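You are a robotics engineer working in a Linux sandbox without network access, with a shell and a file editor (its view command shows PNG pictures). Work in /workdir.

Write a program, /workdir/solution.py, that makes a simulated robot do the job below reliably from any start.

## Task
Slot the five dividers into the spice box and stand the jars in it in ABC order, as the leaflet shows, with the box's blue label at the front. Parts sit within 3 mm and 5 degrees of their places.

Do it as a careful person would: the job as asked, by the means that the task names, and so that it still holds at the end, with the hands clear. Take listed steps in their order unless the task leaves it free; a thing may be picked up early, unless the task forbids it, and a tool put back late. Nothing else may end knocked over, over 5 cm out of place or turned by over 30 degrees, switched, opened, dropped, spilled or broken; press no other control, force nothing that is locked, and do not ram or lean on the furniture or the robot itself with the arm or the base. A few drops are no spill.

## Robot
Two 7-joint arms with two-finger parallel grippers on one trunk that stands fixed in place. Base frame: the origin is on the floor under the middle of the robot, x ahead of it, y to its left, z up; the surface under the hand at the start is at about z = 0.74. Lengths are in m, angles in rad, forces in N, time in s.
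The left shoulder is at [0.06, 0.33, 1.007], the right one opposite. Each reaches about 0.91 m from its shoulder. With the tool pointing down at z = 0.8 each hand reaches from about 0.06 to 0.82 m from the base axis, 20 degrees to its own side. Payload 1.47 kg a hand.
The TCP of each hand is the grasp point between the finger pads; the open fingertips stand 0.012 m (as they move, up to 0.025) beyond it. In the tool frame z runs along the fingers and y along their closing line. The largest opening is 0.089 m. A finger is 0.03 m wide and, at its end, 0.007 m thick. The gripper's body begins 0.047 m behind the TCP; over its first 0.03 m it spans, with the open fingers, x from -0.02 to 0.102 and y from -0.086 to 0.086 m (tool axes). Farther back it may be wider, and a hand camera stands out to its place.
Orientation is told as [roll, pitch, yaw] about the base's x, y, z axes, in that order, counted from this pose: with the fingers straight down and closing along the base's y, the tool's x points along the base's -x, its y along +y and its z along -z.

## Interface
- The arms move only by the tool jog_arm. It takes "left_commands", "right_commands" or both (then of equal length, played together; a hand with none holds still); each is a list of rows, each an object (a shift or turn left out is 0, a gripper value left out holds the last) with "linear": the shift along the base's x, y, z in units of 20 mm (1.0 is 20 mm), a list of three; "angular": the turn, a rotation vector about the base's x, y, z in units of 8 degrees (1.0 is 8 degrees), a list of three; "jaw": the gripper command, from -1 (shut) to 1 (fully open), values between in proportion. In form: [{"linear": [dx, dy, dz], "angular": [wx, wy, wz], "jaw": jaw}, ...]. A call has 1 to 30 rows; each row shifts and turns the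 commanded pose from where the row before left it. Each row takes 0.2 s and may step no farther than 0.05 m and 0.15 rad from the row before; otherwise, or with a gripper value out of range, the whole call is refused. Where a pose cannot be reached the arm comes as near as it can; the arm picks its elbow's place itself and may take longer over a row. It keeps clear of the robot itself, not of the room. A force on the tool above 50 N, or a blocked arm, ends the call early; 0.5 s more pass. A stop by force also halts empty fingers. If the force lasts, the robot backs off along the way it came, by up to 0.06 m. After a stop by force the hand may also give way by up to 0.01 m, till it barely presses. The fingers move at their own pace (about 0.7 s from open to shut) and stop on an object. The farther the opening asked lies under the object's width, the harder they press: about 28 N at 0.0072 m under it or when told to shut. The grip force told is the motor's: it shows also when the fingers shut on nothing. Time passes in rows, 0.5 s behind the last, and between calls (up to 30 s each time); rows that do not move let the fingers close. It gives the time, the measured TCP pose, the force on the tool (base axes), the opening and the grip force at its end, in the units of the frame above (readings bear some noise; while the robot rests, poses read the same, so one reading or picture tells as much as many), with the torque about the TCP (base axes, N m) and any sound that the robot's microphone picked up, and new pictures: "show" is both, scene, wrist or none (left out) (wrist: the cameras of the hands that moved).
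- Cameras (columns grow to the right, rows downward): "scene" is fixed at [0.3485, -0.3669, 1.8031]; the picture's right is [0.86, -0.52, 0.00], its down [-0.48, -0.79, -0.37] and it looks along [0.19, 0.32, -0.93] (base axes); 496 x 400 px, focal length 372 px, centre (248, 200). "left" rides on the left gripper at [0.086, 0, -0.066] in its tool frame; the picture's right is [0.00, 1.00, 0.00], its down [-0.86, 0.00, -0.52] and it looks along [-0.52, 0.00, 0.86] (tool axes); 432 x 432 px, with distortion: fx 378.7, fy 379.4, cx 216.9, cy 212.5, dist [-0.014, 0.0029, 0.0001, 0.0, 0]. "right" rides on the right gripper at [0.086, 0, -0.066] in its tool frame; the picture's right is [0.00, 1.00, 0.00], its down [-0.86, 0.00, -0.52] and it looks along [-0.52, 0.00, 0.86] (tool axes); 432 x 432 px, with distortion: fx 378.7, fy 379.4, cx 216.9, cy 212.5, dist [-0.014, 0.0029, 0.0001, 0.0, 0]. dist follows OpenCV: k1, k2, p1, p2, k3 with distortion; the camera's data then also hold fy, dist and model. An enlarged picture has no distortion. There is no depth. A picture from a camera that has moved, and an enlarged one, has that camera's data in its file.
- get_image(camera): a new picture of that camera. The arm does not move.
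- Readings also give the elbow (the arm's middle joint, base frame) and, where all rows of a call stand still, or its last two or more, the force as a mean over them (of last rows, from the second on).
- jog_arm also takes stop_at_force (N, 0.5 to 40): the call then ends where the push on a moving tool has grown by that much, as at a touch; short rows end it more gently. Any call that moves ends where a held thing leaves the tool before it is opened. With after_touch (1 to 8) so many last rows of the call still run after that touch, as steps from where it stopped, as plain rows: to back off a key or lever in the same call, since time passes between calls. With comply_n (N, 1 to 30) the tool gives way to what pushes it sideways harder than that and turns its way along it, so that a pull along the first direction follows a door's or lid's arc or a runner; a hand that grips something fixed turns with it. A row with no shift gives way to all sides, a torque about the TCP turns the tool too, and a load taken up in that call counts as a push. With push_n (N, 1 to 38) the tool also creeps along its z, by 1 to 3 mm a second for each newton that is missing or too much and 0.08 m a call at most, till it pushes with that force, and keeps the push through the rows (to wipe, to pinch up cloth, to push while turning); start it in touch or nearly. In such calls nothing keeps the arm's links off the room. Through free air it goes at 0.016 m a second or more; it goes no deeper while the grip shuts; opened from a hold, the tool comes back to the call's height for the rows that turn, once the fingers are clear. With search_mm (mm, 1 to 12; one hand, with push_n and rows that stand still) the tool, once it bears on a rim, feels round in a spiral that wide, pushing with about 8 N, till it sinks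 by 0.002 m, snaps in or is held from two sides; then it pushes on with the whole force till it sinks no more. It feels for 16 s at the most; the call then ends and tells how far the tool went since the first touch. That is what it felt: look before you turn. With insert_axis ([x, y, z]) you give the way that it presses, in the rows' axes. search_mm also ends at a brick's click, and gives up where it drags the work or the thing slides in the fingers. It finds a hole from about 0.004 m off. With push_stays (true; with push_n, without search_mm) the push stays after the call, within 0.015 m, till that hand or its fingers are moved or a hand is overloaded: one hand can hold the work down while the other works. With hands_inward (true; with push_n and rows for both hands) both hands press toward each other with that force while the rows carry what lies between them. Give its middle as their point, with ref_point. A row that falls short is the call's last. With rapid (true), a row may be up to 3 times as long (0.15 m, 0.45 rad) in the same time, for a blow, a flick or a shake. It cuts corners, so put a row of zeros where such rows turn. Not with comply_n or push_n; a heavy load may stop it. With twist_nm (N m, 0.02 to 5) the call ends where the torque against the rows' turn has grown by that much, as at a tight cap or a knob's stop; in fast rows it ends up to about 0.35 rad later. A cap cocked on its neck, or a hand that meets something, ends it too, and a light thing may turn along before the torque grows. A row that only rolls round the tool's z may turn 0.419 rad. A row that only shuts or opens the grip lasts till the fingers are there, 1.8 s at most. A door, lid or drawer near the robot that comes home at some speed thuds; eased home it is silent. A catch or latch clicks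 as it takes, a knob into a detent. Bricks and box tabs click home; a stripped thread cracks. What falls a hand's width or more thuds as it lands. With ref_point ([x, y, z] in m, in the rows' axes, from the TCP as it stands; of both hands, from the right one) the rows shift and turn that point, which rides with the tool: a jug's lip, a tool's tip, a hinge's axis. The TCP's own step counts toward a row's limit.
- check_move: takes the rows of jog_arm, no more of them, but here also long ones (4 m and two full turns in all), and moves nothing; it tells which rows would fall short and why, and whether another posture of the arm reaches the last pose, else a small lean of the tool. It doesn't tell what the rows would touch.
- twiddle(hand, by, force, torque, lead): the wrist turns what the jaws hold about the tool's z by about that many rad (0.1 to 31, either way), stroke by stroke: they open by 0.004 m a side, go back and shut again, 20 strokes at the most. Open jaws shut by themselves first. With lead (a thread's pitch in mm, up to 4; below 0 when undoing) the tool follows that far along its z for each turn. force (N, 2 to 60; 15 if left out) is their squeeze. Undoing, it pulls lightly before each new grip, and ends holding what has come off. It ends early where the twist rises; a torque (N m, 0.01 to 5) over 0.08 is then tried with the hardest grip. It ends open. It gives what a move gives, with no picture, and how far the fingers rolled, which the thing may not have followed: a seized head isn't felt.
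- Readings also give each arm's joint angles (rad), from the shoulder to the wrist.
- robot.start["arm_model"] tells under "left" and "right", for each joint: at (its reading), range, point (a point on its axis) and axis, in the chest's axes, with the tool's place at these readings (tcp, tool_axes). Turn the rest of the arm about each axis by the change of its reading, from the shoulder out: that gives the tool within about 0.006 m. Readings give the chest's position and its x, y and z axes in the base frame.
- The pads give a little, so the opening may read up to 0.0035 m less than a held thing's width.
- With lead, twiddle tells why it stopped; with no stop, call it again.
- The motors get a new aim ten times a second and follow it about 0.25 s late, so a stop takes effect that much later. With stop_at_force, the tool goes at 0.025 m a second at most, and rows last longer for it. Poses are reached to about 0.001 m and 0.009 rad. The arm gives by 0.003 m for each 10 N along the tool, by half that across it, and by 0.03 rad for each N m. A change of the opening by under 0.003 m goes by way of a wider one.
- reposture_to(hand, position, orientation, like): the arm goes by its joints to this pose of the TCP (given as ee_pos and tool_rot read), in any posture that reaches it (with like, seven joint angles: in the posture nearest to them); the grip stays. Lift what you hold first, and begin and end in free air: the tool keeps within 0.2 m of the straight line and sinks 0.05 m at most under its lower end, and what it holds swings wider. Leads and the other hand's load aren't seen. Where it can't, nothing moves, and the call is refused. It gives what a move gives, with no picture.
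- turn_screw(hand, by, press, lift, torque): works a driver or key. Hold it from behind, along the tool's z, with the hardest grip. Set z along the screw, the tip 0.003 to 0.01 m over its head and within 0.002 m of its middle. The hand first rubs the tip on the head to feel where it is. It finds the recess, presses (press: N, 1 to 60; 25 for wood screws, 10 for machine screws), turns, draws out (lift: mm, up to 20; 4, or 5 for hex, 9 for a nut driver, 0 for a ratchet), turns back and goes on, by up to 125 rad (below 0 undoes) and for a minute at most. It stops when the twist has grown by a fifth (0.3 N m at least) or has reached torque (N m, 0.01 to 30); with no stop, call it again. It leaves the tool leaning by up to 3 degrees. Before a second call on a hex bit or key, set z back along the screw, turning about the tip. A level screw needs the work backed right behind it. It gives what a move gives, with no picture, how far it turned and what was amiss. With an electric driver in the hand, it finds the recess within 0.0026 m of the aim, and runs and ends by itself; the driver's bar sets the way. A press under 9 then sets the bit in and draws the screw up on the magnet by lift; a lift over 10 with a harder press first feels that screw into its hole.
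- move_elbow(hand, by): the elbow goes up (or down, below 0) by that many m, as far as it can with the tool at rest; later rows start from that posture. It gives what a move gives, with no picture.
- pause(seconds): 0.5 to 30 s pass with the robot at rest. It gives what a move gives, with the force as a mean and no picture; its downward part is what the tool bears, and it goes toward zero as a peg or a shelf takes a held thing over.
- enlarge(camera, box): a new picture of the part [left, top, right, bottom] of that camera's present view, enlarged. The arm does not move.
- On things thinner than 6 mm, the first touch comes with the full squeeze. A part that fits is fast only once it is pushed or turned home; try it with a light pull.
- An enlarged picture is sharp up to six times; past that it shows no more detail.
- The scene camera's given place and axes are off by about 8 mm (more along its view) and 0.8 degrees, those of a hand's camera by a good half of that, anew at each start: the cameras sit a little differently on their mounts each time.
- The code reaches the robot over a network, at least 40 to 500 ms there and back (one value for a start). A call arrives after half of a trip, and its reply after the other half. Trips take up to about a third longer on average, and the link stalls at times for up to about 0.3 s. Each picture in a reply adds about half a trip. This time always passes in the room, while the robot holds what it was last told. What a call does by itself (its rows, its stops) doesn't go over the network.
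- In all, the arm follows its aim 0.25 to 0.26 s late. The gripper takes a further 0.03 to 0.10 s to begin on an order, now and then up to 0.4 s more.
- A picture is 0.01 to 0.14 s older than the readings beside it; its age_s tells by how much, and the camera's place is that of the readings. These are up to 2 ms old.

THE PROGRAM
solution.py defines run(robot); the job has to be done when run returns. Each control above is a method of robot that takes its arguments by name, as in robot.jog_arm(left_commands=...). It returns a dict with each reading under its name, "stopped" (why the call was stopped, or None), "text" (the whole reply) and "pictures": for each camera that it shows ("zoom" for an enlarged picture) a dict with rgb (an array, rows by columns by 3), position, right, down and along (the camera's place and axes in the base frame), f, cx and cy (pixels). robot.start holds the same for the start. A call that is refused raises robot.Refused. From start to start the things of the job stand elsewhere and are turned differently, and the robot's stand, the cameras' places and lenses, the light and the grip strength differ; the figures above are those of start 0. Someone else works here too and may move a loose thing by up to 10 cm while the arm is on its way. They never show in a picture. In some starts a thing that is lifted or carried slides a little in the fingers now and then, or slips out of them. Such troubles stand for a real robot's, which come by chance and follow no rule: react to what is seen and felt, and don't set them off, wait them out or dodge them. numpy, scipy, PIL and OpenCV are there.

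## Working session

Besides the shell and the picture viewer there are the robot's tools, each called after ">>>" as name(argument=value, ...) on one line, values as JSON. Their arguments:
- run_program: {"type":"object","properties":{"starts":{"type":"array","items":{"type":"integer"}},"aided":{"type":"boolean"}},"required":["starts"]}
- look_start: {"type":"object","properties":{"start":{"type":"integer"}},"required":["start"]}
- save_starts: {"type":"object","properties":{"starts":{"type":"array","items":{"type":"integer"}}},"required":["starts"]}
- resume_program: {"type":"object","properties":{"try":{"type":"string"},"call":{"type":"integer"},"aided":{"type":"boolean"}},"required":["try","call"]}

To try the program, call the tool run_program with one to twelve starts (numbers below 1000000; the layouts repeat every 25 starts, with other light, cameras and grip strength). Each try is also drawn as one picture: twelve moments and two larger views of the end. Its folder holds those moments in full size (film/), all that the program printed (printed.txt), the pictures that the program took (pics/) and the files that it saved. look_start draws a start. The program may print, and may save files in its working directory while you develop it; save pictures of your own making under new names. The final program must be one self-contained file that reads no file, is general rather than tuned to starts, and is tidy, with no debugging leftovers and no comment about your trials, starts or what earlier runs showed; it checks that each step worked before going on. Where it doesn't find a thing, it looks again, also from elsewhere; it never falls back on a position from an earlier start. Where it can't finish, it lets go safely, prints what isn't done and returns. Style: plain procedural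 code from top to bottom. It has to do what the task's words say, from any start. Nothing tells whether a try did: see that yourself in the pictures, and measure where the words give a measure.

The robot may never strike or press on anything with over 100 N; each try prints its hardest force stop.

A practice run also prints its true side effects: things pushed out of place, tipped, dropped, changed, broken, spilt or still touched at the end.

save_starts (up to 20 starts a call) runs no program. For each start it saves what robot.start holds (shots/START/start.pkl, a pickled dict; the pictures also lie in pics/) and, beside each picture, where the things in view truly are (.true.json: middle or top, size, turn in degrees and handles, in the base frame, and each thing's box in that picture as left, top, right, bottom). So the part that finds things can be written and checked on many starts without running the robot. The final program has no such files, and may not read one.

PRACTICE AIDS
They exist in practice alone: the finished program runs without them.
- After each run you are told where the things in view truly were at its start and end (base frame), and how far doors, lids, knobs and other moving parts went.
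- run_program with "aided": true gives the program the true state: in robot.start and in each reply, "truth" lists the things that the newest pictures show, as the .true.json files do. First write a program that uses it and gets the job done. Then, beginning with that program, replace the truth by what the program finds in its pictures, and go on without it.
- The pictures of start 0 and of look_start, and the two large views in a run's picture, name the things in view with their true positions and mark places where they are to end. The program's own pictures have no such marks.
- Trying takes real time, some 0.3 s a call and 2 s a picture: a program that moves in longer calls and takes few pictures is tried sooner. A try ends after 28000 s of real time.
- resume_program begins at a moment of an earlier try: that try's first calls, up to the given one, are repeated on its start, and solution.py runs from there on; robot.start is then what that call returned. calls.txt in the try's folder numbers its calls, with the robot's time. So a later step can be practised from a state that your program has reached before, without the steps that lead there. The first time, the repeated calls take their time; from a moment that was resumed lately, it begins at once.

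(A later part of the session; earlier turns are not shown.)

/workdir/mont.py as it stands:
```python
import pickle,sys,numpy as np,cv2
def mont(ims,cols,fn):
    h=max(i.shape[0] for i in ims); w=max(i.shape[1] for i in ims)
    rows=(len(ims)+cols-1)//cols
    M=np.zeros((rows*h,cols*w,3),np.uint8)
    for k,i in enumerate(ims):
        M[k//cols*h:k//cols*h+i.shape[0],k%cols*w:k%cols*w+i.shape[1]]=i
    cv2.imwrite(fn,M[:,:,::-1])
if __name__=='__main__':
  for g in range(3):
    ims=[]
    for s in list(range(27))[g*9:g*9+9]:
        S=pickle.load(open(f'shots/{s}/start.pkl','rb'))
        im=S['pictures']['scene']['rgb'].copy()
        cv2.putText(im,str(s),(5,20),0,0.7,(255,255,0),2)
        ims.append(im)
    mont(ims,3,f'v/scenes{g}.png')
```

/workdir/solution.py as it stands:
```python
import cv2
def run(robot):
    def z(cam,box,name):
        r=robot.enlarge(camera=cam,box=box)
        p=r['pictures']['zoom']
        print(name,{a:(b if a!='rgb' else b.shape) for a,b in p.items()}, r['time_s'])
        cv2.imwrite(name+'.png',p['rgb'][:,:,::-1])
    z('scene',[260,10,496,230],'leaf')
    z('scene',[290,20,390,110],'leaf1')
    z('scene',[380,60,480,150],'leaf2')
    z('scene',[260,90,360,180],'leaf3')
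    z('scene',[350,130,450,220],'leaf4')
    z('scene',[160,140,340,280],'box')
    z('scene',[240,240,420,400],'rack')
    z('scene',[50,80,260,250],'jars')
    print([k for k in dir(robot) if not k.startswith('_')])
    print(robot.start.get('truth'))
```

>>> run_program(starts=[26], aided=true)

```text
start 26: the program crashed; ended at 0 s after 1 calls; force stops 0; side effects: none; picture: runs/004_start26/film.png
truly, at the start (base frame, m): spice box middle [0.62, -0.105, 0.766], turned -88.0 degrees; long divider middle [0.537, -0.399, 0.766], turned -118.0 degrees; long divider middle [0.466, -0.362, 0.766], turned -118.0 degrees; short divider middle [0.431, -0.343, 0.766], turned -118.0 degrees; short divider middle [0.502, -0.38, 0.766], turned -118.0 degrees; short divider middle [0.573, -0.417, 0.766], turned -118.0 degrees; anise jar middle [0.641, 0.243, 0.779], turned 81.0 degrees; basil jar middle [0.759, 0.152, 0.779], turned -36.0 degrees; chilli jar middle [0.481, 0.292, 0.779], turned -140.0 degrees; dill jar middle [0.644, 0.067, 0.779], turned -110.0 degrees; fennel jar middle [0.816, 0.264, 0.779], turned -60.0 degrees; ginger jar middle [0.457, 0.026, 0.779], turned -82.0 degrees; mace jar middle [0.603, 0.355, 0.779], turned -87.0 degrees; nutmeg jar middle [0.474, 0.182, 0.779], turned -65.0 degrees; pepper jar middle [0.712, 0.074, 0.779], turned -104.0 degrees; salt jar middle [0.57, 0.078, 0.779], turned -96.0 degrees
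truly, at the end (base frame, m): spice box middle [0.62, -0.105, 0.766], turned -88.0 degrees; long divider middle [0.537, -0.399, 0.766], turned -118.0 degrees; long divider middle [0.466, -0.362, 0.766], turned -118.0 degrees; short divider middle [0.431, -0.343, 0.766], turned -118.0 degrees; short divider middle [0.502, -0.38, 0.766], turned -118.0 degrees; short divider middle [0.573, -0.417, 0.766], turned -118.0 degrees; anise jar middle [0.641, 0.243, 0.779], turned 81.0 degrees; basil jar middle [0.759, 0.152, 0.779], turned -36.0 degrees; chilli jar middle [0.481, 0.292, 0.779], turned -140.0 degrees; dill jar middle [0.644, 0.067, 0.779], turned -110.0 degrees; fennel jar middle [0.816, 0.264, 0.779], turned -60.0 degrees; ginger jar middle [0.457, 0.026, 0.779], turned -82.0 degrees; mace jar middle [0.603, 0.355, 0.779], turned -87.0 degrees; nutmeg jar middle [0.474, 0.182, 0.779], turned -65.0 degrees; pepper jar middle [0.712, 0.074, 0.779], turned -104.0 degrees; salt jar middle [0.57, 0.078, 0.779], turned -96.0 degrees
Traceback (most recent call last):
  File "solution.py", line 8, in run
    z('scene',[260,10,496,230],'leaf')
    ~^^^^^^^^^^^^^^^^^^^^^^^^^^^^^^^^^
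  File "solution.py", line 6, in z
    print(name,{a:(b if a!='rgb' else b.shape) for a,b in p.items()}, r['time_s'])
                                                                      ~^^^^^^^^^^
KeyError: 'time_s'
```

```bash
cd /workdir; sed -i "s/, r\['time_s'\])/, r['text'], list(r))/" solution.py; ls -R runs/004_start26 | head -30
```

```text
runs/004_start26:
calls.txt
film
film.png
pics
printed.txt
solution.py

runs/004_start26/film:
00_0s.png
01_0s.png
02_0s.png
03_0s.png
04_0s.png
05_0s.png
06_0s.png
07_0s.png
08_0s.png
09_0s.png
10_0s.png
11_0s.png

runs/004_start26/pics:
000_left.json
000_left.png
000_right.json
000_right.png
000_scene.json
000_scene.png
001_zoom.json
```

>>> run_program(starts=[26], aided=true)

```text
start 26: the program ran to its end; ended at 3 s after 8 calls; force stops 0; side effects: none; picture: runs/005_start26/film.png
truly, at the start (base frame, m): spice box middle [0.62, -0.105, 0.766], turned -88.0 degrees; long divider middle [0.537, -0.399, 0.766], turned -118.0 degrees; long divider middle [0.466, -0.362, 0.766], turned -118.0 degrees; short divider middle [0.431, -0.343, 0.766], turned -118.0 degrees; short divider middle [0.502, -0.38, 0.766], turned -118.0 degrees; short divider middle [0.573, -0.417, 0.766], turned -118.0 degrees; anise jar middle [0.641, 0.243, 0.779], turned 81.0 degrees; basil jar middle [0.759, 0.152, 0.779], turned -36.0 degrees; chilli jar middle [0.481, 0.292, 0.779], turned -140.0 degrees; dill jar middle [0.644, 0.067, 0.779], turned -110.0 degrees; fennel jar middle [0.816, 0.264, 0.779], turned -60.0 degrees; ginger jar middle [0.457, 0.026, 0.779], turned -82.0 degrees; mace jar middle [0.603, 0.355, 0.779], turned -87.0 degrees; nutmeg jar middle [0.474, 0.182, 0.779], turned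 -65.0 degrees; pepper jar middle [0.712, 0.074, 0.779], turned -104.0 degrees; salt jar middle [0.57, 0.078, 0.779], turned -96.0 degrees
truly, at the end (base frame, m): spice box middle [0.62, -0.105, 0.766], turned -88.0 degrees; long divider middle [0.537, -0.399, 0.766], turned -118.0 degrees; long divider middle [0.466, -0.362, 0.766], turned -118.0 degrees; short divider middle [0.431, -0.343, 0.766], turned -118.0 degrees; short divider middle [0.502, -0.38, 0.766], turned -118.0 degrees; short divider middle [0.573, -0.417, 0.766], turned -118.0 degrees; anise jar middle [0.641, 0.243, 0.779], turned 81.0 degrees; basil jar middle [0.759, 0.152, 0.779], turned -36.0 degrees; chilli jar middle [0.481, 0.292, 0.779], turned -140.0 degrees; dill jar middle [0.644, 0.067, 0.779], turned -110.0 degrees; fennel jar middle [0.816, 0.264, 0.779], turned -60.0 degrees; ginger jar middle [0.457, 0.026, 0.779], turned -82.0 degrees; mace jar middle [0.603, 0.355, 0.779], turned -87.0 degrees; nutmeg jar middle [0.474, 0.182, 0.779], turned -65.0 degrees; pepper jar middle [0.712, 0.074, 0.779], turned -104.0 degrees; salt jar middle [0.57, 0.078, 0.779], turned -96.0 degrees
6.8, 'cy': 282.4, 'age_s': 0.032, 'rgb': (400, 496, 3)} 2.35 times; it has an f, cx and cy of its own ['stopped', 'text', '2.35 times; it has an f, cx and cy of its own', 'truth', 'pictures']
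['Refused', 'start']
[{'name': 'spice box', 'centre': [0.62, -0.105, 0.766], 'size': [0.247, 0.189, 0.052], 'yaw': -88.0, 'tilt': 0, 'foot_top_z': [0.74, 0.792]}, {'name': 'long divider', 'centre': [0.537, -0.399, 0.766], 'size': [0.233, 0.005, 0.04], 'yaw': -118.0, 'tilt': 0, 'foot_top_z': [0.746, 0.786]}, {'name': 'long divider', 'centre': [0.466, -0.362, 0.766], 'size': [0.233, 0.005, 0.04], 'yaw': -118.0, 'tilt': 0, 'foot_top_z': [0.746, 0.786]}, {'name': 'short divider', 'centre': [0.431, -0.343, 0.766], 'size': [0.175, 0.005, 0.04], 'yaw': -118.0, 'tilt': 0, 'foot_top_z': [0.746, 0.786]}, {'name': 'short divider', 'centre': [0.502, -0.38, 0.766], 'size': [0.175, 0.005, 0.04], 'yaw': -118.0, 'tilt': 0, 'foot_top_z': [0.746, 0.786]}, {'name': 'short divider', 'centre': [0.573, -0.417, 0.766], 'size': [0.175, 0.005, 0.04], 'yaw': -118.0, 'tilt': 0, 'foot_top_z': [0.746, 0.786]}, {'name': 'anise jar', 'centre': [0.641, 0.243, 0.779], 'size': [0.043, 0.043, 0.078], 'yaw': 81.0, 'tilt': 0, 'foot_top_z': [0.74, 0.818]}, {'name': 'basil jar', 'centre': [0.759, 0.152, 0.779], 'size': [0.043, 0.043, 0.078], 'yaw': -36.0, 'tilt': 0, 'foot_top_z': [0.74, 0.818]}, {'name': 'chilli jar', 'centre': [0.481, 0.292, 0.779], 'size': [0.043, 0.043, 0.078], 'yaw': -140.0, 'tilt': 0, 'foot_top_z': [0.74, 0.818]}, {'name': 'dill jar', 'centre': [0.644, 0.067, 0.779], 'size': [0.043, 0.043, 0.078], 'yaw': -110.0, 'tilt': 0, 'foot_top_z': [0.74, 0.818]}, {'name': 'fennel jar', 'centre': [0.816, 0.264, 0.779], 'size': [0.043, 0.043, 0.078], 'yaw': -60.0, 'tilt': 0, 'foot_top_z': [0.74, 0.818]}, {'name': 'ginger jar', 'centre': [0.457, 0.026, 0.779], 'size': [0.043, 0.043, 0.078], 'yaw': -82.0, 'tilt': 0, 'foot_top_z': [0.74, 0.818]}, {'name': 'mace jar', 'centre': [0.603, 0.355, 0.779], 'size':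 [0.043, 0.043, 0.078], 'yaw': -87.0, 'tilt': 0, 'foot_top_z': [0.74, 0.818]}, {'name': 'nutmeg jar', 'centre': [0.474, 0.182, 0.779], 'size': [0.043, 0.043, 0.078], 'yaw': -65.0, 'tilt': 0, 'foot_top_z': [0.74, 0.818]}, {'name': 'pepper jar', 'centre': [0.712, 0.074, 0.779], 'size': [0.043, 0.043, 0.078], 'yaw': -104.0, 'tilt': 0, 'foot_top_z': [0.74, 0.818]}, {'name': 'salt jar', 'centre': [0.57, 0.078, 0.779], 'size': [0.043, 0.043, 0.078], 'yaw': -96.0, 'tilt': 0, 'foot_top_z': [0.74, 0.818]}]
```

```bash
cd /workdir; ls runs/005_start26; python3 - <<'E'
import cv2
from mont import mont
d='runs/005_start26/'
L=lambda n: cv2.imread(d+n+'.png')[:,:,::-1]
mont([cv2.resize(L(n),None,fx=1.5,fy=1.5,interpolation=cv2.INTER_CUBIC) for n in ['leaf1','leaf2','leaf3','leaf4']],2,'v/a.png')
mont([cv2.resize(L(n),None,fx=1.5,fy=1.5,interpolation=cv2.INTER_CUBIC) for n in ['leaf','box','rack','jars']],2,'v/b.png')
E
```

```text
box.png
calls.txt
film
film.png
jars.png
leaf.png
leaf1.png
leaf2.png
leaf3.png
leaf4.png
pics
printed.txt
rack.png
solution.py
```

View /workdir/v/a.png

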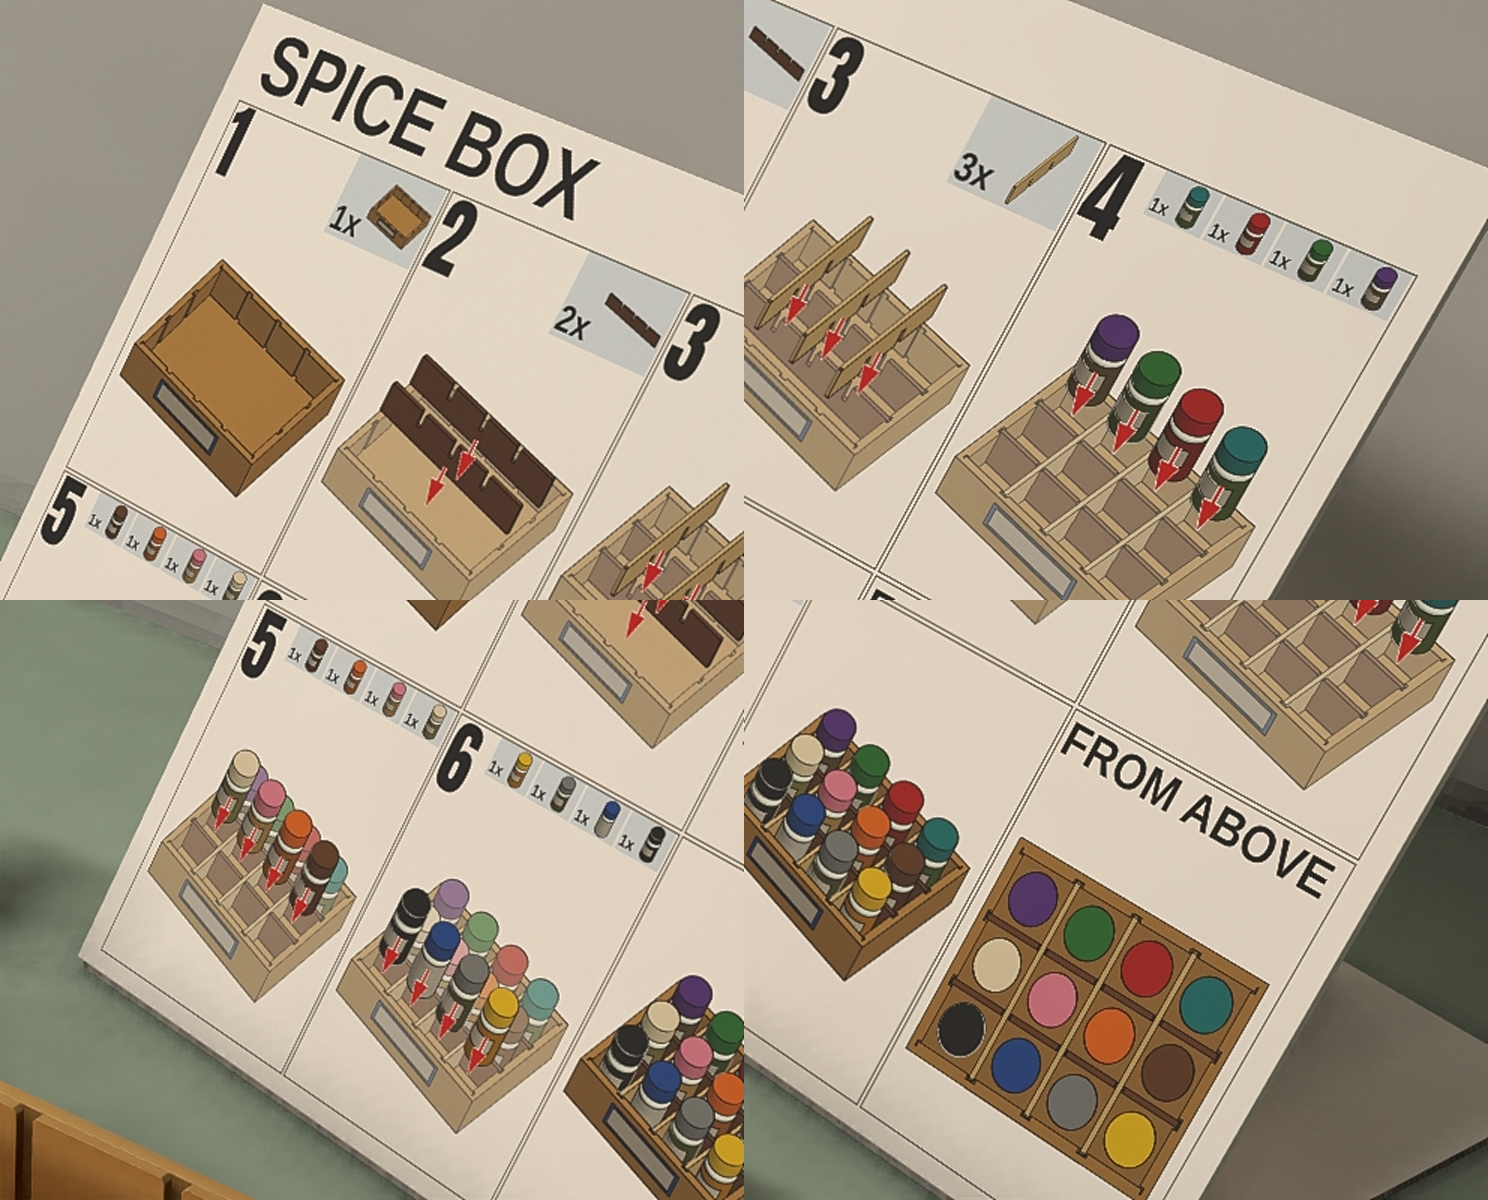

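View /workdir/v/b.png

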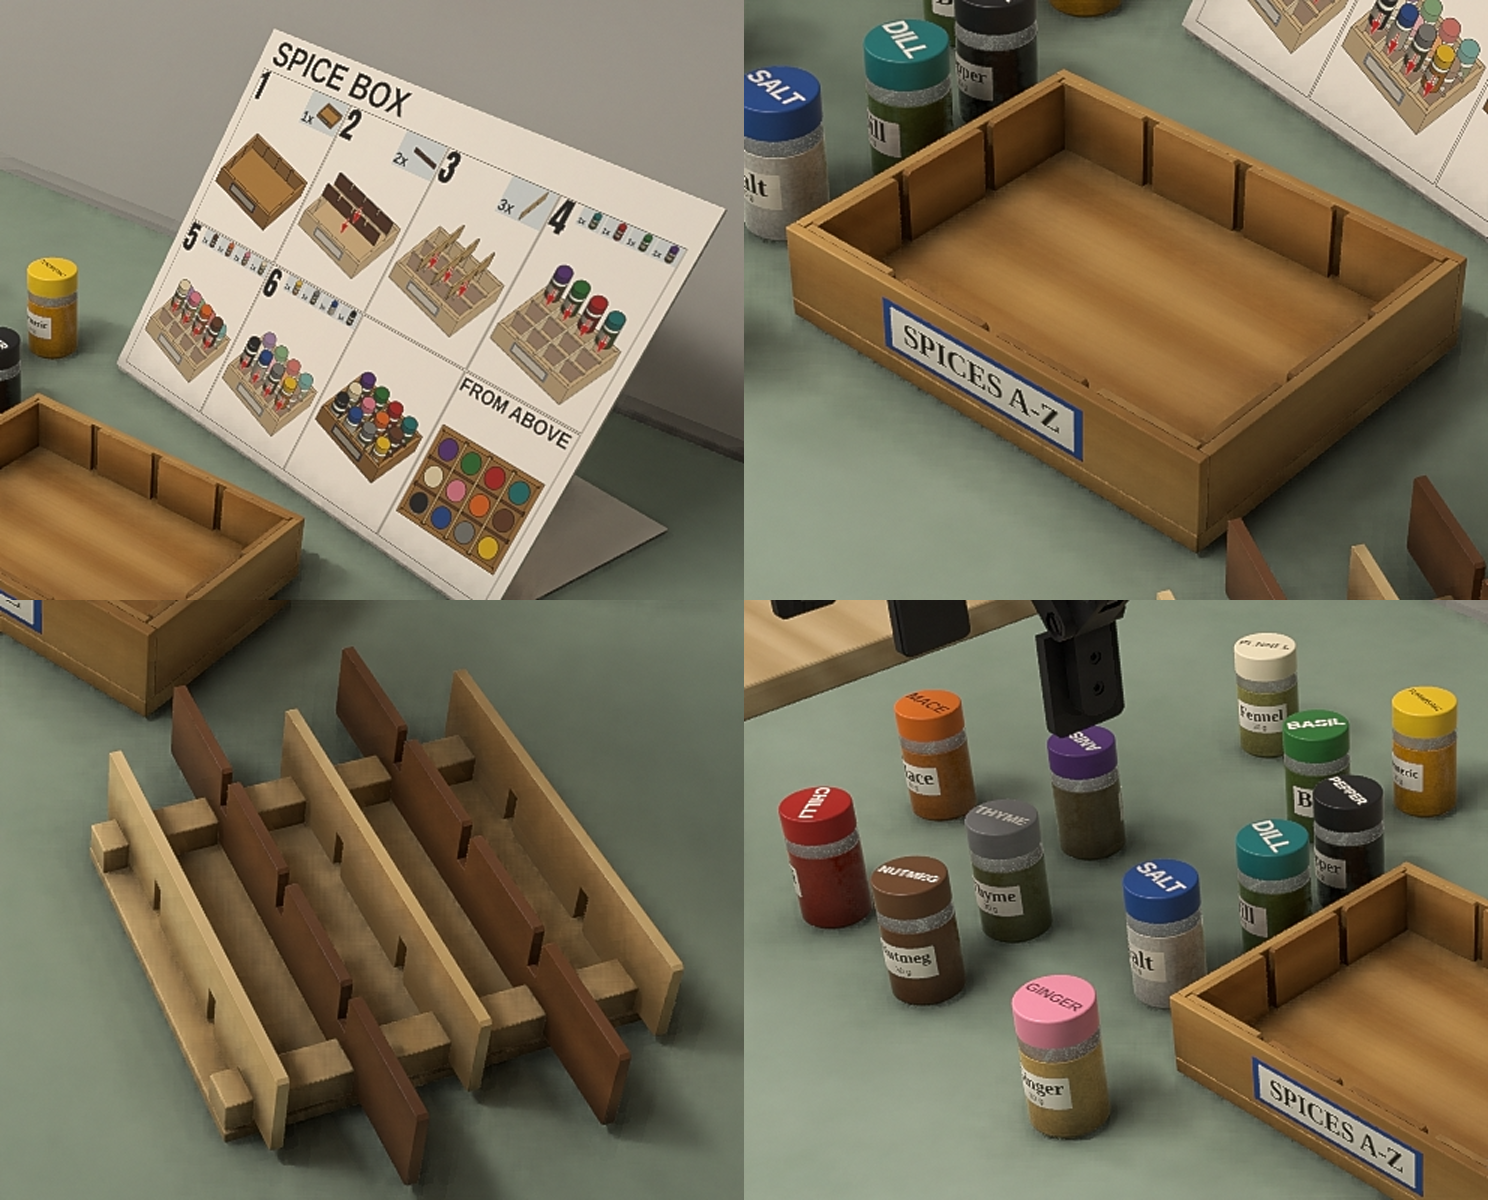

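View /workdir/runs/005_start26/film.png

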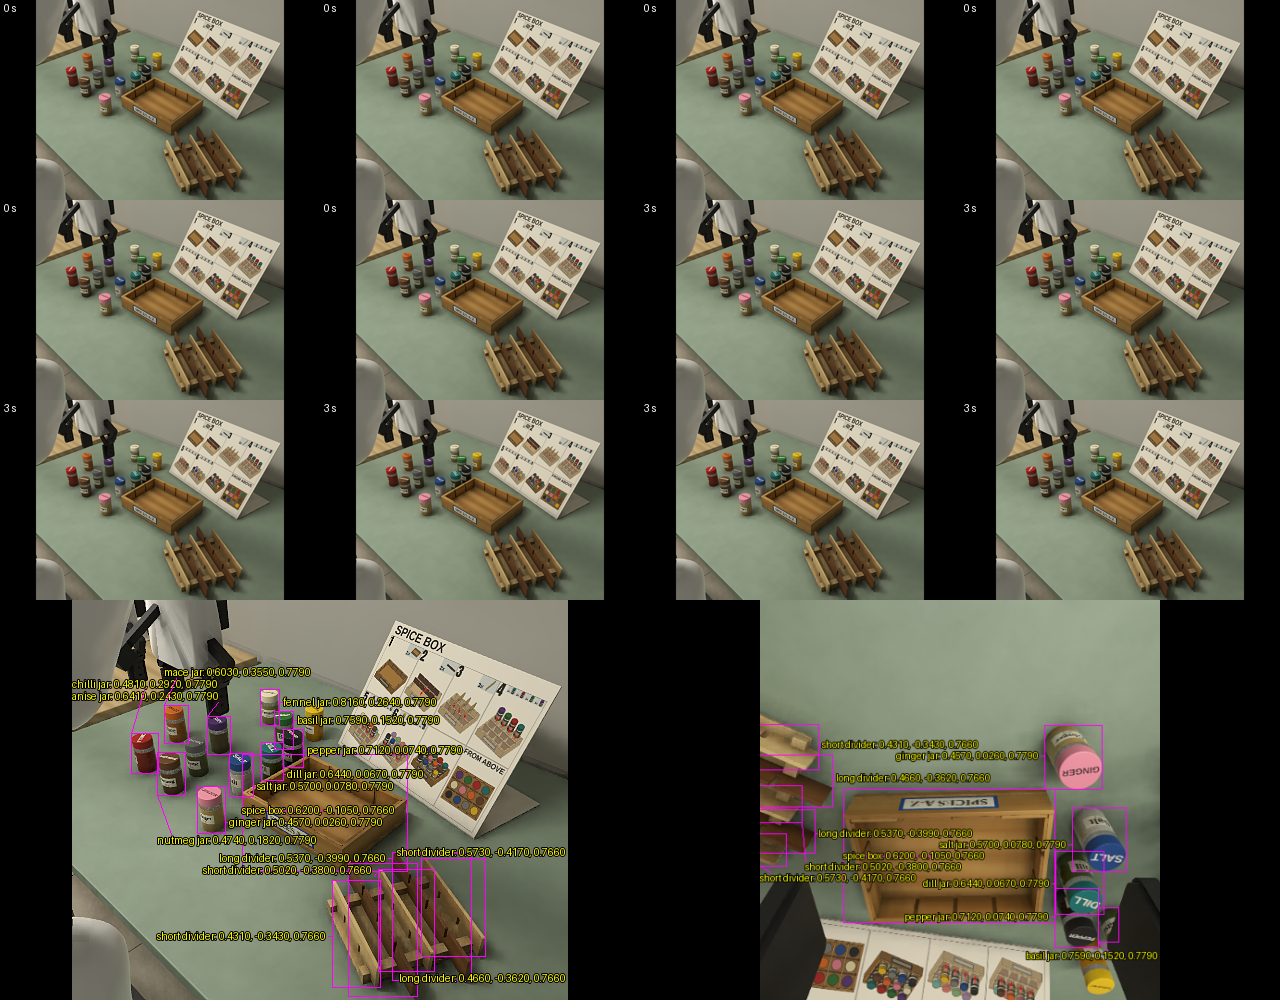

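```bash
cd /workdir; cat > truthlib.py <<'E'
import json,pickle,numpy as np
def layout(s):
    T={}
    for c in ['scene','left','right']:
        for t in json.load(open(f'/workdir/shots/{s}/pics/000_{c}.true.json'))['things']:
            T[(t['name'],tuple(t['centre']))]=t
    return list(T.values())
E
python3 - <<'E'
from truthlib import *
for s in range(25):
    T=layout(s)
    box=[t for t in T if 'box' in t['name']][0]
    jars=[t for t in T if 'jar' in t['name']]
    J=np.array([t['centre'][:2] for t in jars])
    D=np.linalg.norm(J[:,None]-J[None],axis=2)+np.eye(len(J))
    r=np.linalg.norm(J-[0.06,0.33],axis=1)
    a=np.radians(box['yaw']); R=np.array([[np.cos(a),-np.sin(a)],[np.sin(a),np.cos(a)]])
    cells=np.array([[ (i-1.5)*.058,(1-j)*.058] for j in range(3) for i in range(4)])@R.T+box['centre'][:2]
    cl=np.linalg.norm(cells-[0.06,0.33],axis=1); cr=np.linalg.norm(cells-[0.06,-0.33],axis=1)
    Jb=(J-box['centre'][:2])@R
    gap=np.linalg.norm(np.maximum(np.abs(Jb)-[.1235,.0945],0),axis=1)-.0215
    div=[t for t in T if 'divider' in t['name']]
    dr=[np.linalg.norm(np.array(t['centre'][:2])-[0.06,-0.33]) for t in div]
    print(s,'minD %.3f'%D.min(),'jar reach L',np.round(np.sort(r)[-4:],2),'cells L %.2f-%.2f R %.2f-%.2f best %.2f'%(cl.min(),cl.max(),cr.min(),cr.max(),np.minimum(cl,cr).max()),'gap %.3f'%gap.min(),'div %.2f'%max(dr),[int(t['yaw']) for t in jars])
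import pickle
for s in [0,1,2,25]:
    S=pickle.load(open(f'/workdir/shots/{s}/start.pkl','rb'))
    print(S['chest position'],S['pictures']['left']['f'],S['pictures']['left']['cx'],S['pictures']['left']['dist'],S['pictures']['right']['f'],S['pictures']['right']['rgb'].shape)
    for h in ['left','right']:
        m=S['arm_model'][h];P=np.array(m['point']+[m['tcp']]);print(h,np.round(np.linalg.norm(np.diff(P,axis=0),axis=1),4),P[0],m['at'],S[h+'_joint angles'])
for s in range(27):
    S=pickle.load(open(f'/workdir/shots/{s}/start.pkl','rb'))
    p=S['pictures']['left']
    print(s,S['left_ee_pos'],S['right_ee_pos'],S['left_tool_rot'],p['f'],np.round(p['position']-S['left_ee_pos'],4),p['along'],p['rgb'].shape,p['dist'][:2],S['pictures']['scene'].get('dist'))
E
```

```text
0 minD 0.075 jar reach L [0.63 0.7  0.71 0.78] cells L 0.63-0.82 R 0.50-0.70 best 0.70 gap 0.029 div 0.59 [-104, -105, -87, -93, -69, 175, -73, -109, -79, -121]
1 minD 0.068 jar reach L [0.64 0.7  0.72 0.76] cells L 0.61-0.81 R 0.52-0.69 best 0.69 gap 0.026 div 0.52 [81, -36, -140, -110, -60, -82, -87, -65, -104, -96]
2 minD 0.068 jar reach L [0.7  0.76 0.77 0.79] cells L 0.68-0.88 R 0.59-0.74 best 0.74 gap 0.052 div 0.67 [-91, -99, 47, -103, -90, -84, -111, -122, -134, -96]
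3 minD 0.079 jar reach L [0.63 0.7  0.77 0.8 ] cells L 0.59-0.78 R 0.47-0.65 best 0.65 gap 0.046 div 0.68 [-79, -118, -76, -75, -98, -116, -80, -120, -102, -114]
4 minD 0.076 jar reach L [0.72 0.77 0.83 0.9 ] cells L 0.68-0.87 R 0.58-0.76 best 0.76 gap 0.029 div 0.62 [-92, -126, -96, -105, -56, -97, -58, -99, 173, -133]
5 minD 0.069 jar reach L [0.66 0.71 0.73 0.81] cells L 0.59-0.79 R 0.54-0.71 best 0.69 gap 0.031 div 0.58 [-91, -92, -179, -108, -44, -90, -64, -93, 66, -135]
6 minD 0.070 jar reach L [0.67 0.69 0.7  0.75] cells L 0.63-0.82 R 0.50-0.67 best 0.67 gap 0.040 div 0.63 [-88, -77, -138, -111, -55, -7, -36, -136, -116, -130]
7 minD 0.077 jar reach L [0.6  0.68 0.74 0.77] cells L 0.53-0.73 R 0.54-0.71 best 0.67 gap 0.029 div 0.56 [-97, -71, -113, -103, 99, -100, 41, -90, -88, -118]
8 minD 0.069 jar reach L [0.63 0.7  0.73 0.75] cells L 0.62-0.80 R 0.63-0.82 best 0.76 gap 0.043 div 0.59 [-91, -92, 166, -118, -73, 175, -59, -97, -96, -122]
9 minD 0.074 jar reach L [0.7  0.75 0.77 0.8 ] cells L 0.65-0.86 R 0.53-0.66 best 0.66 gap 0.031 div 0.67 [-84, -92, -133, -15, -76, -78, -91, -109, -97, -108]
10 minD 0.077 jar reach L [0.61 0.68 0.71 0.79] cells L 0.63-0.81 R 0.56-0.74 best 0.73 gap 0.027 div 0.54 [-85, -96, -90, -101, -64, -125, 171, -106, -122, -102]
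11 minD 0.074 jar reach L [0.6  0.66 0.72 0.74] cells L 0.60-0.79 R 0.56-0.74 best 0.71 gap 0.061 div 0.58 [-84, -90, -81, -113, -42, -93, -90, -120, -94, -122]
12 minD 0.073 jar reach L [0.71 0.81 0.85 0.85] cells L 0.69-0.87 R 0.63-0.81 best 0.80 gap 0.031 div 0.75 [-64, -103, -95, -100, -6, -89, -112, -89, -87, -125]
13 minD 0.068 jar reach L [0.58 0.66 0.68 0.74] cells L 0.56-0.77 R 0.58-0.78 best 0.74 gap 0.035 div 0.62 [-94, -110, -136, -96, -76, -68, -101, -120, -91, -90]
14 minD 0.069 jar reach L [0.69 0.76 0.77 0.81] cells L 0.65-0.84 R 0.52-0.70 best 0.70 gap 0.059 div 0.68 [-91, -84, -117, 78, -45, 112, -89, -107, 15, -109]
15 minD 0.081 jar reach L [0.59 0.67 0.69 0.77] cells L 0.56-0.74 R 0.59-0.78 best 0.71 gap 0.033 div 0.58 [-179, -111, -127, -109, -50, 9, -75, -139, -102, -137]
16 minD 0.070 jar reach L [0.68 0.72 0.73 0.78] cells L 0.62-0.83 R 0.52-0.67 best 0.67 gap 0.029 div 0.69 [-97, -83, -129, -99, 143, -98, -103, -120, -100, -111]
17 minD 0.074 jar reach L [0.59 0.59 0.65 0.72] cells L 0.52-0.73 R 0.53-0.74 best 0.70 gap 0.030 div 0.59 [-99, -94, -166, -113, 90, -95, -68, -110, -100, -116]
18 minD 0.085 jar reach L [0.68 0.68 0.74 0.75] cells L 0.55-0.74 R 0.47-0.67 best 0.66 gap 0.043 div 0.63 [-92, -76, -78, -102, -85, -100, -85, -41, 66, -125]
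19 minD 0.080 jar reach L [0.66 0.75 0.79 0.81] cells L 0.62-0.83 R 0.48-0.64 best 0.64 gap 0.031 div 0.54 [-108, 97, -84, -100, -50, -66, -100, -109, -125, -124]
20 minD 0.072 jar reach L [0.63 0.66 0.67 0.74] cells L 0.52-0.72 R 0.51-0.72 best 0.69 gap 0.044 div 0.64 [-77, -101, -127, -78, -109, -86, -126, -94, -96, -105]
21 minD 0.070 jar reach L [0.7  0.7  0.72 0.8 ] cells L 0.56-0.74 R 0.59-0.79 best 0.71 gap 0.031 div 0.58 [-103, -91, -105, -103, -35, -74, -106, -109, -117, -128]
22 minD 0.072 jar reach L [0.65 0.67 0.73 0.78] cells L 0.58-0.78 R 0.49-0.70 best 0.70 gap 0.057 div 0.64 [-97, -98, -92, -108, -40, -77, -55, -85, 117, -87]
23 minD 0.066 jar reach L [0.61 0.67 0.69 0.75] cells L 0.63-0.83 R 0.54-0.69 best 0.69 gap 0.056 div 0.57 [-99, -100, -140, -93, -86, -109, -82, -98, -113, -104]
24 minD 0.096 jar reach L [0.68 0.77 0.78 0.79] cells L 0.60-0.80 R 0.48-0.66 best 0.66 gap 0.046 div 0.62 [-85, -122, -143, -98, -32, 155, 66, -135, -96, -92]
[-0.0001, 0.0001, 1.0069] 378.7 216.9 [-0.014   0.0029  0.0001  0.      0.    ] 378.7 (432, 432, 3)
left [0.     0.293  0.0526 0.3511 0.     0.1232 0.1498] [0.06 0.33 0.  ] [1.31755, -0.39706, -1.03219, 2.05268, -0.35029, 1.31598, -2.72795] [1.318, -0.396, -1.031, 2.053, -0.351, 1.316, -2.728]
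right [0.     0.293  0.0526 0.3512 0.     0.1232 0.1498] [ 0.06 -0.33  0.  ] [1.76837, -0.53547, -1.27531, 2.04099, -0.52971, 1.31039, -2.45428] [1.768, -0.536, -1.276, 2.04, -0.529, 1.311, -2.454]
[-0.0001, 0.0002, 1.007] 378.7 216.9 [-0.014   0.0029  0.0001  0.      0.    ] 378.7 (432, 432, 3)
left [0.     0.293  0.0525 0.3511 0.     0.1233 0.1498] [0.06 0.33 0.  ] [1.21754, -0.45064, -0.89832, 2.10958, -0.35779, 1.33954, -2.68501] [1.218, -0.45, -0.899, 2.11, -0.358, 1.339, -2.684]
right [0.     0.293  0.0525 0.3511 0.     0.1232 0.1498] [ 0.06 -0.33  0.  ] [0.90548, -0.30142, -0.23632, 1.97362, -0.06999, 1.46171, -2.45463] [0.906, -0.302, -0.236, 1.974, -0.07, 1.461, -2.454]
[0.0001, -0.0, 1.007] 378.7 216.9 [-0.014   0.0029  0.0001  0.      0.    ] 378.7 (432, 432, 3)
left [0.     0.293  0.0525 0.3512 0.     0.1232 0.1498] [0.06 0.33 0.  ] [0.6805, -0.30665, -0.26337, 2.14641, -0.08186, 1.29259, -2.69043] [0.681, -0.307, -0.264, 2.147, -0.082, 1.293, -2.69]
right [0.     0.293  0.0525 0.3511 0.     0.1232 0.1498] [ 0.06 -0.33  0.  ] [1.02556, -0.44314, -0.36669, 2.07939, -0.15499, 1.48039, -2.43578] [1.026, -0.443, -0.367, 2.079, -0.155, 1.48, -2.436]
[-0.0001, 0.0001, 1.0071] 378.7 216.9 [-0.014   0.0029  0.0001  0.      0.    ] 378.7 (432, 432, 3)
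left [0.     0.293  0.0525 0.3511 0.     0.1232 0.1498] [0.06 0.33 0.  ] [0.63705, -0.41277, -0.26669, 2.09125, -0.10664, 1.45072, -2.7372] [0.637, -0.412, -0.267, 2.091, -0.106, 1.45, -2.737]
right [0.     0.293  0.0525 0.3512 0.     0.1232 0.1498] [ 0.06 -0.33  0.  ] [1.45194, -0.35325, -0.88279, 2.09003, -0.2817, 1.29242, -2.46161] [1.452, -0.353, -0.883, 2.089, -0.281, 1.293, -2.461]
0 [0.4822, 0.2801, 1.0252] [0.4888, -0.2151, 0.9966] [0.0, 0.0, 0.0] 378.7 [-0.0866  0.0003  0.0655] [ 5.179e-01 -4.000e-04 -8.554e-01] (432, 432, 3) [-0.014   0.0029] None
1 [0.4588, 0.2728, 1.0303] [0.3781, -0.1022, 1.0947] [0.0, 0.0, 0.0] 378.7 [-0.086   0.0001  0.0657] [ 5.169e-01  8.000e-04 -8.561e-01] (432, 432, 3) [-0.014   0.0029] None
2 [0.424, 0.1853, 1.0352] [0.3646, -0.1438, 1.0912] [0.0, 0.0, 0.0] 378.7 [-0.0832  0.0004  0.0603] [ 0.5156 -0.0012 -0.8568] (432, 432, 3) [-0.014   0.0029] None
3 [0.4196, 0.1952, 1.0696] [0.4405, -0.1422, 0.9989] [0.0, 0.0, 0.0] 378.7 [-0.0865  0.0003  0.0659] [ 5.180e-01  2.000e-04 -8.554e-01] (432, 432, 3) [-0.014   0.0029] None
4 [0.4248, 0.1839, 1.0755] [0.4416, -0.138, 1.0557] [0.0, 0.0, 0.0] 378.7 [-0.0864  0.      0.0654] [ 5.181e-01 -1.000e-04 -8.553e-01] (432, 432, 3) [-0.014   0.0029] None
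5 [0.3801, 0.264, 1.0972] [0.4364, -0.1544, 1.0658] [0.0, 0.0, 0.0] 378.7 [-0.0864 -0.0003  0.0657] [ 5.190e-01  1.000e-04 -8.548e-01] (432, 432, 3) [-0.014   0.0029] None
6 [0.3579, 0.5978, 1.077] [0.4191, -0.1962, 1.0629] [0.0, 0.0, 0.0] 378.7 [-0.0865  0.0001  0.0655] [ 0.5177  0.0016 -0.8555] (432, 432, 3) [-0.014   0.0029] None
7 [0.4437, 0.2972, 1.0417] [0.4869, -0.0758, 1.0921] [0.0, 0.0, 0.0] 378.7 [-0.0865  0.0002  0.0658] [ 0.5165 -0.     -0.8563] (432, 432, 3) [-0.014   0.0029] None
8 [0.4861, 0.4314, 1.0916] [0.4537, -0.0914, 1.0197] [0.0, 0.0, 0.0] 378.7 [-0.0865  0.0002  0.0655] [ 0.5168  0.0016 -0.8561] (432, 432, 3) [-0.014   0.0029] None
9 [0.433, 0.1638, 1.0143] [0.3969, -0.2387, 1.0973] [0.0, 0.0, 0.0] 378.7 [-0.0863  0.0002  0.0658] [ 5.159e-01  4.000e-04 -8.567e-01] (432, 432, 3) [-0.014   0.0029] None
10 [0.4164, 0.2019, 1.089] [0.4362, -0.1553, 1.0601] [0.0, 0.0, 0.0] 378.7 [-0.0864 -0.0003  0.0658] [ 5.160e-01 -4.000e-04 -8.566e-01] (432, 432, 3) [-0.014   0.0029] None
11 [0.3945, 0.2423, 1.0585] [0.3755, -0.1113, 1.085] [0.0, 0.0, 0.0] 378.7 [-0.0866 -0.0002  0.0655] [ 5.180e-01  4.000e-04 -8.554e-01] (432, 432, 3) [-0.014   0.0029] None
12 [0.4031, 0.2274, 1.0731] [0.4246, -0.1841, 1.0665] [0.0, 0.0, 0.0] 378.7 [-0.0864 -0.0001  0.0658] [ 0.5157  0.     -0.8568] (432, 432, 3) [-0.014   0.0029] None
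13 [0.4088, 0.3436, 1.0376] [0.3875, -0.0556, 1.0572] [0.0, 0.0, 0.0] 378.7 [-0.0865  0.0001  0.0658] [ 5.175e-01  1.000e-04 -8.556e-01] (432, 432, 3) [-0.014   0.0029] None
14 [0.4198, 0.1945, 1.0678] [0.3513, -0.1734, 1.0953] [0.0, 0.0, 0.0] 378.7 [-0.0861 -0.0001  0.0658] [ 5.166e-01  6.000e-04 -8.562e-01] (432, 432, 3) [-0.014   0.0029] None
15 [0.3848, 0.2573, 1.0972] [0.5008, -0.1069, 0.9935] [0.0, 0.0, 0.0] 378.7 [-0.0863  0.0002  0.0657] [ 5.164e-01 -8.000e-04 -8.563e-01] (432, 432, 3) [-0.014   0.0029] None
16 [0.3527, 0.6036, 1.0768] [0.422, -0.1901, 1.0761] [0.0, 0.0, 0.0] 378.7 [-0.0864  0.0001  0.0658] [ 0.5181 -0.0012 -0.8553] (432, 432, 3) [-0.014   0.0029] None
17 [0.4636, 0.4425, 1.0375] [0.457, -0.0736, 1.0406] [0.0, 0.0, 0.0] 378.7 [-0.0865  0.      0.0657] [ 5.157e-01  8.000e-04 -8.568e-01] (432, 432, 3) [-0.014   0.0029] None
18 [0.4844, 0.3196, 1.0146] [0.4259, -0.181, 1.0423] [0.0, 0.0, 0.0] 378.7 [-0.0862  0.      0.0657] [ 5.184e-01  2.000e-04 -8.551e-01] (432, 432, 3) [-0.014   0.0029] None
19 [0.436, 0.1546, 1.0266] [0.4082, -0.2181, 1.0293] [0.0, 0.0, 0.0] 378.7 [-0.0864  0.0004  0.0655] [ 0.5159 -0.0011 -0.8566] (432, 432, 3) [-0.014   0.0029] None
20 [0.4775, 0.4197, 0.9942] [0.4572, -0.0718, 1.0453] [0.0, 0.0, 0.0] 378.7 [-0.0864 -0.0005  0.0654] [ 5.176e-01  1.000e-04 -8.556e-01] (432, 432, 3) [-0.014   0.0029] None
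21 [0.495, 0.4373, 1.0579] [0.4589, -0.0603, 1.004] [0.001, 0.0, 0.0] 378.7 [-0.0865  0.0004  0.0658] [ 5.168e-01  2.000e-04 -8.561e-01] (432, 432, 3) [-0.014   0.0029] None
22 [0.4189, 0.1971, 1.0542] [0.3745, -0.115, 1.0746] [0.0, 0.0, 0.0] 378.7 [-0.0862  0.0001  0.065 ] [ 0.5185  0.001  -0.855 ] (432, 432, 3) [-0.014   0.0029] None
23 [0.4918, 0.2488, 1.0008] [0.4158, -0.2027, 1.0641] [0.0, -0.002, 0.0] 378.7 [-0.0864  0.      0.0659] [ 5.176e-01 -7.000e-04 -8.556e-01] (432, 432, 3) [-0.014   0.0029] None
24 [0.4371, 0.1522, 1.0546] [0.4151, -0.2051, 1.0419] [0.0, 0.0, 0.0] 378.7 [-0.0866  0.      0.0657] [ 0.5173 -0.002  -0.8558] (432, 432, 3) [-0.014   0.0029] None
25 [0.4052, 0.2237, 1.0845] [0.4367, -0.1538, 1.0241] [0.0, 0.0, 0.0] 378.7 [-0.0863 -0.0004  0.0658] [ 5.172e-01  6.000e-04 -8.558e-01] (432, 432, 3) [-0.014   0.0029] None
26 [0.4226, 0.1885, 1.0183] [0.3809, -0.0909, 1.0721] [0.0, 0.0, 0.0] 378.7 [-0.0867  0.      0.0657] [ 5.174e-01 -6.000e-04 -8.558e-01] (432, 432, 3) [-0.014   0.0029] None
```

```bash
cd /workdir; cat > explib.py <<'E'
import math, pickle
import cv2, numpy as np
from scipy.spatial.transform import Rotation as Rot
R0=np.diag([-1.,1.,-1.])
ST={}
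PICS={}
def tool(yaw,tilt=0.0):
    "yaw deg, tilt deg about the closing line (positive: fingers swing toward the camera side)"
    return Rot.from_euler('z',yaw,degrees=True).as_matrix()@R0@Rot.from_euler('y',tilt,degrees=True).as_matrix()
def upd(r):
    if 'left_ee_pos' in r: ST['r']=r
    return r
def pose(h):
    r=ST['r']
    return np.array(r[h+'_ee_pos']),Rot.from_euler('xyz',r[h+'_tool_rot']).as_matrix()@R0
def brief(h,tag=''):
    r=ST['r']
    print(tag,'t',r['time_s'],h,r[h+'_ee_pos'],np.round(np.degrees(r[h+'_tool_rot']),2),'F',r[h+'_wrist_force'],'T',r[h+'_ft_torque'],'w',r[h+'_gripper_width'],r[h+'_grip_force'],'q',r[h+'_joint angles'],r['stopped'],r.get('sound'))
def rows(dp,rv,step=0.04,astep=0.13,jaw=None):
    n=max(1,math.ceil(np.linalg.norm(dp)/step),math.ceil(np.linalg.norm(rv)/astep))
    row={'linear':list(map(float,np.array(dp)/n/0.02)),'angular':list(map(float,np.degrees(rv)/n/8))}
    if jaw is not None: row['jaw']=jaw
    return [row]*n
def jog(robot,h,rs,**k):
    for i in range(0,len(rs),30):
        r=upd(robot.jog_arm(**{h+'_commands':rs[i:i+30]},**k))
        if r['stopped']: break
    return r
def goto(robot,h,p,R=None,step=0.04,jaw=None,**k):
    p0,Rc=pose(h)
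    rv=np.zeros(3) if R is None else Rot.from_matrix(R@Rc.T).as_rotvec()
    return jog(robot,h,rows(np.array(p)-p0,rv,step,jaw=jaw),**k)
def jaw(robot,h,w):
    return jog(robot,h,[{'jaw':float(np.clip(2*w/0.089-1,-1,1))}])
def snap(robot,cam,name,box=None):
    r=robot.get_image(camera=cam) if box is None else robot.enlarge(camera=cam,box=box)
    p=r['pictures'][cam if box is None else 'zoom']
    p['state']={k:v for k,v in ST['r'].items() if k not in('pictures','text')}
    p['truth']=r.get('truth')
    PICS[name]=p
    cv2.imwrite(name+'.png',p['rgb'][:,:,::-1])
    pickle.dump(PICS,open('pics.pkl','wb'))
    return p
def thing(T,name): return [t for t in T if t['name']==name]
E
cat > e1.py <<'E'
def run(robot):
    upd(robot.start); T=robot.start['truth']
    b=thing(T,'spice box')[0]; c=np.array(b['centre'])
    h='right'
    r=robot.check_move(right_commands=rows([0.5,0,-0.2],np.zeros(3))); print(r)
    r=robot.check_move(right_commands=[{'angular':[0,0,10]}]); print(r)
    r=robot.check_move(right_commands=[{'linear':[5,0,0]}]); print(r)
    r=goto(robot,h,[c[0]-0.02,c[1],0.97],tool(0,20)); print(r['text']); print([k for k in r]); brief(h)
    snap(robot,h,'a0')
    r=goto(robot,h,[c[0]+0.05,c[1],0.97],tool(0,31)); brief(h)
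    snap(robot,h,'a1')
    snap(robot,h,'a1z',[100,100,316,316])
    r=goto(robot,h,[c[0]+0.095+0.039,c[1],0.86],tool(0,15)); brief(h)
    snap(robot,h,'a2')
    snap(robot,h,'a2z',[144,60,288,204])
    r=goto(robot,h,[c[0],c[1],0.95],tool(-90,15)); brief(h)
    r=goto(robot,h,[c[0],c[1]-0.118-0.039,0.86],tool(-90,15)); brief(h)
    snap(robot,h,'a3')
    snap(robot,h,'a3z',[72,0,360,288])
    d=np.array(thing(T,'short divider')[1]['centre']); y=thing(T,'short divider')[1]['yaw']
    r=goto(robot,h,[d[0],d[1],0.97],tool(y,0)); brief(h)
    snap(robot,h,'a4')
    r=goto(robot,h,[d[0],d[1],0.87],tool(y,0)); brief(h)
    snap(robot,h,'a5')
    r=goto(robot,h,[d[0],d[1],0.92],tool(y+90,0)); brief(h)
    snap(robot,h,'a6')
    snap(robot,'scene','s')
E
cat explib.py e1.py > solution.py
```

```text
(no output)
```

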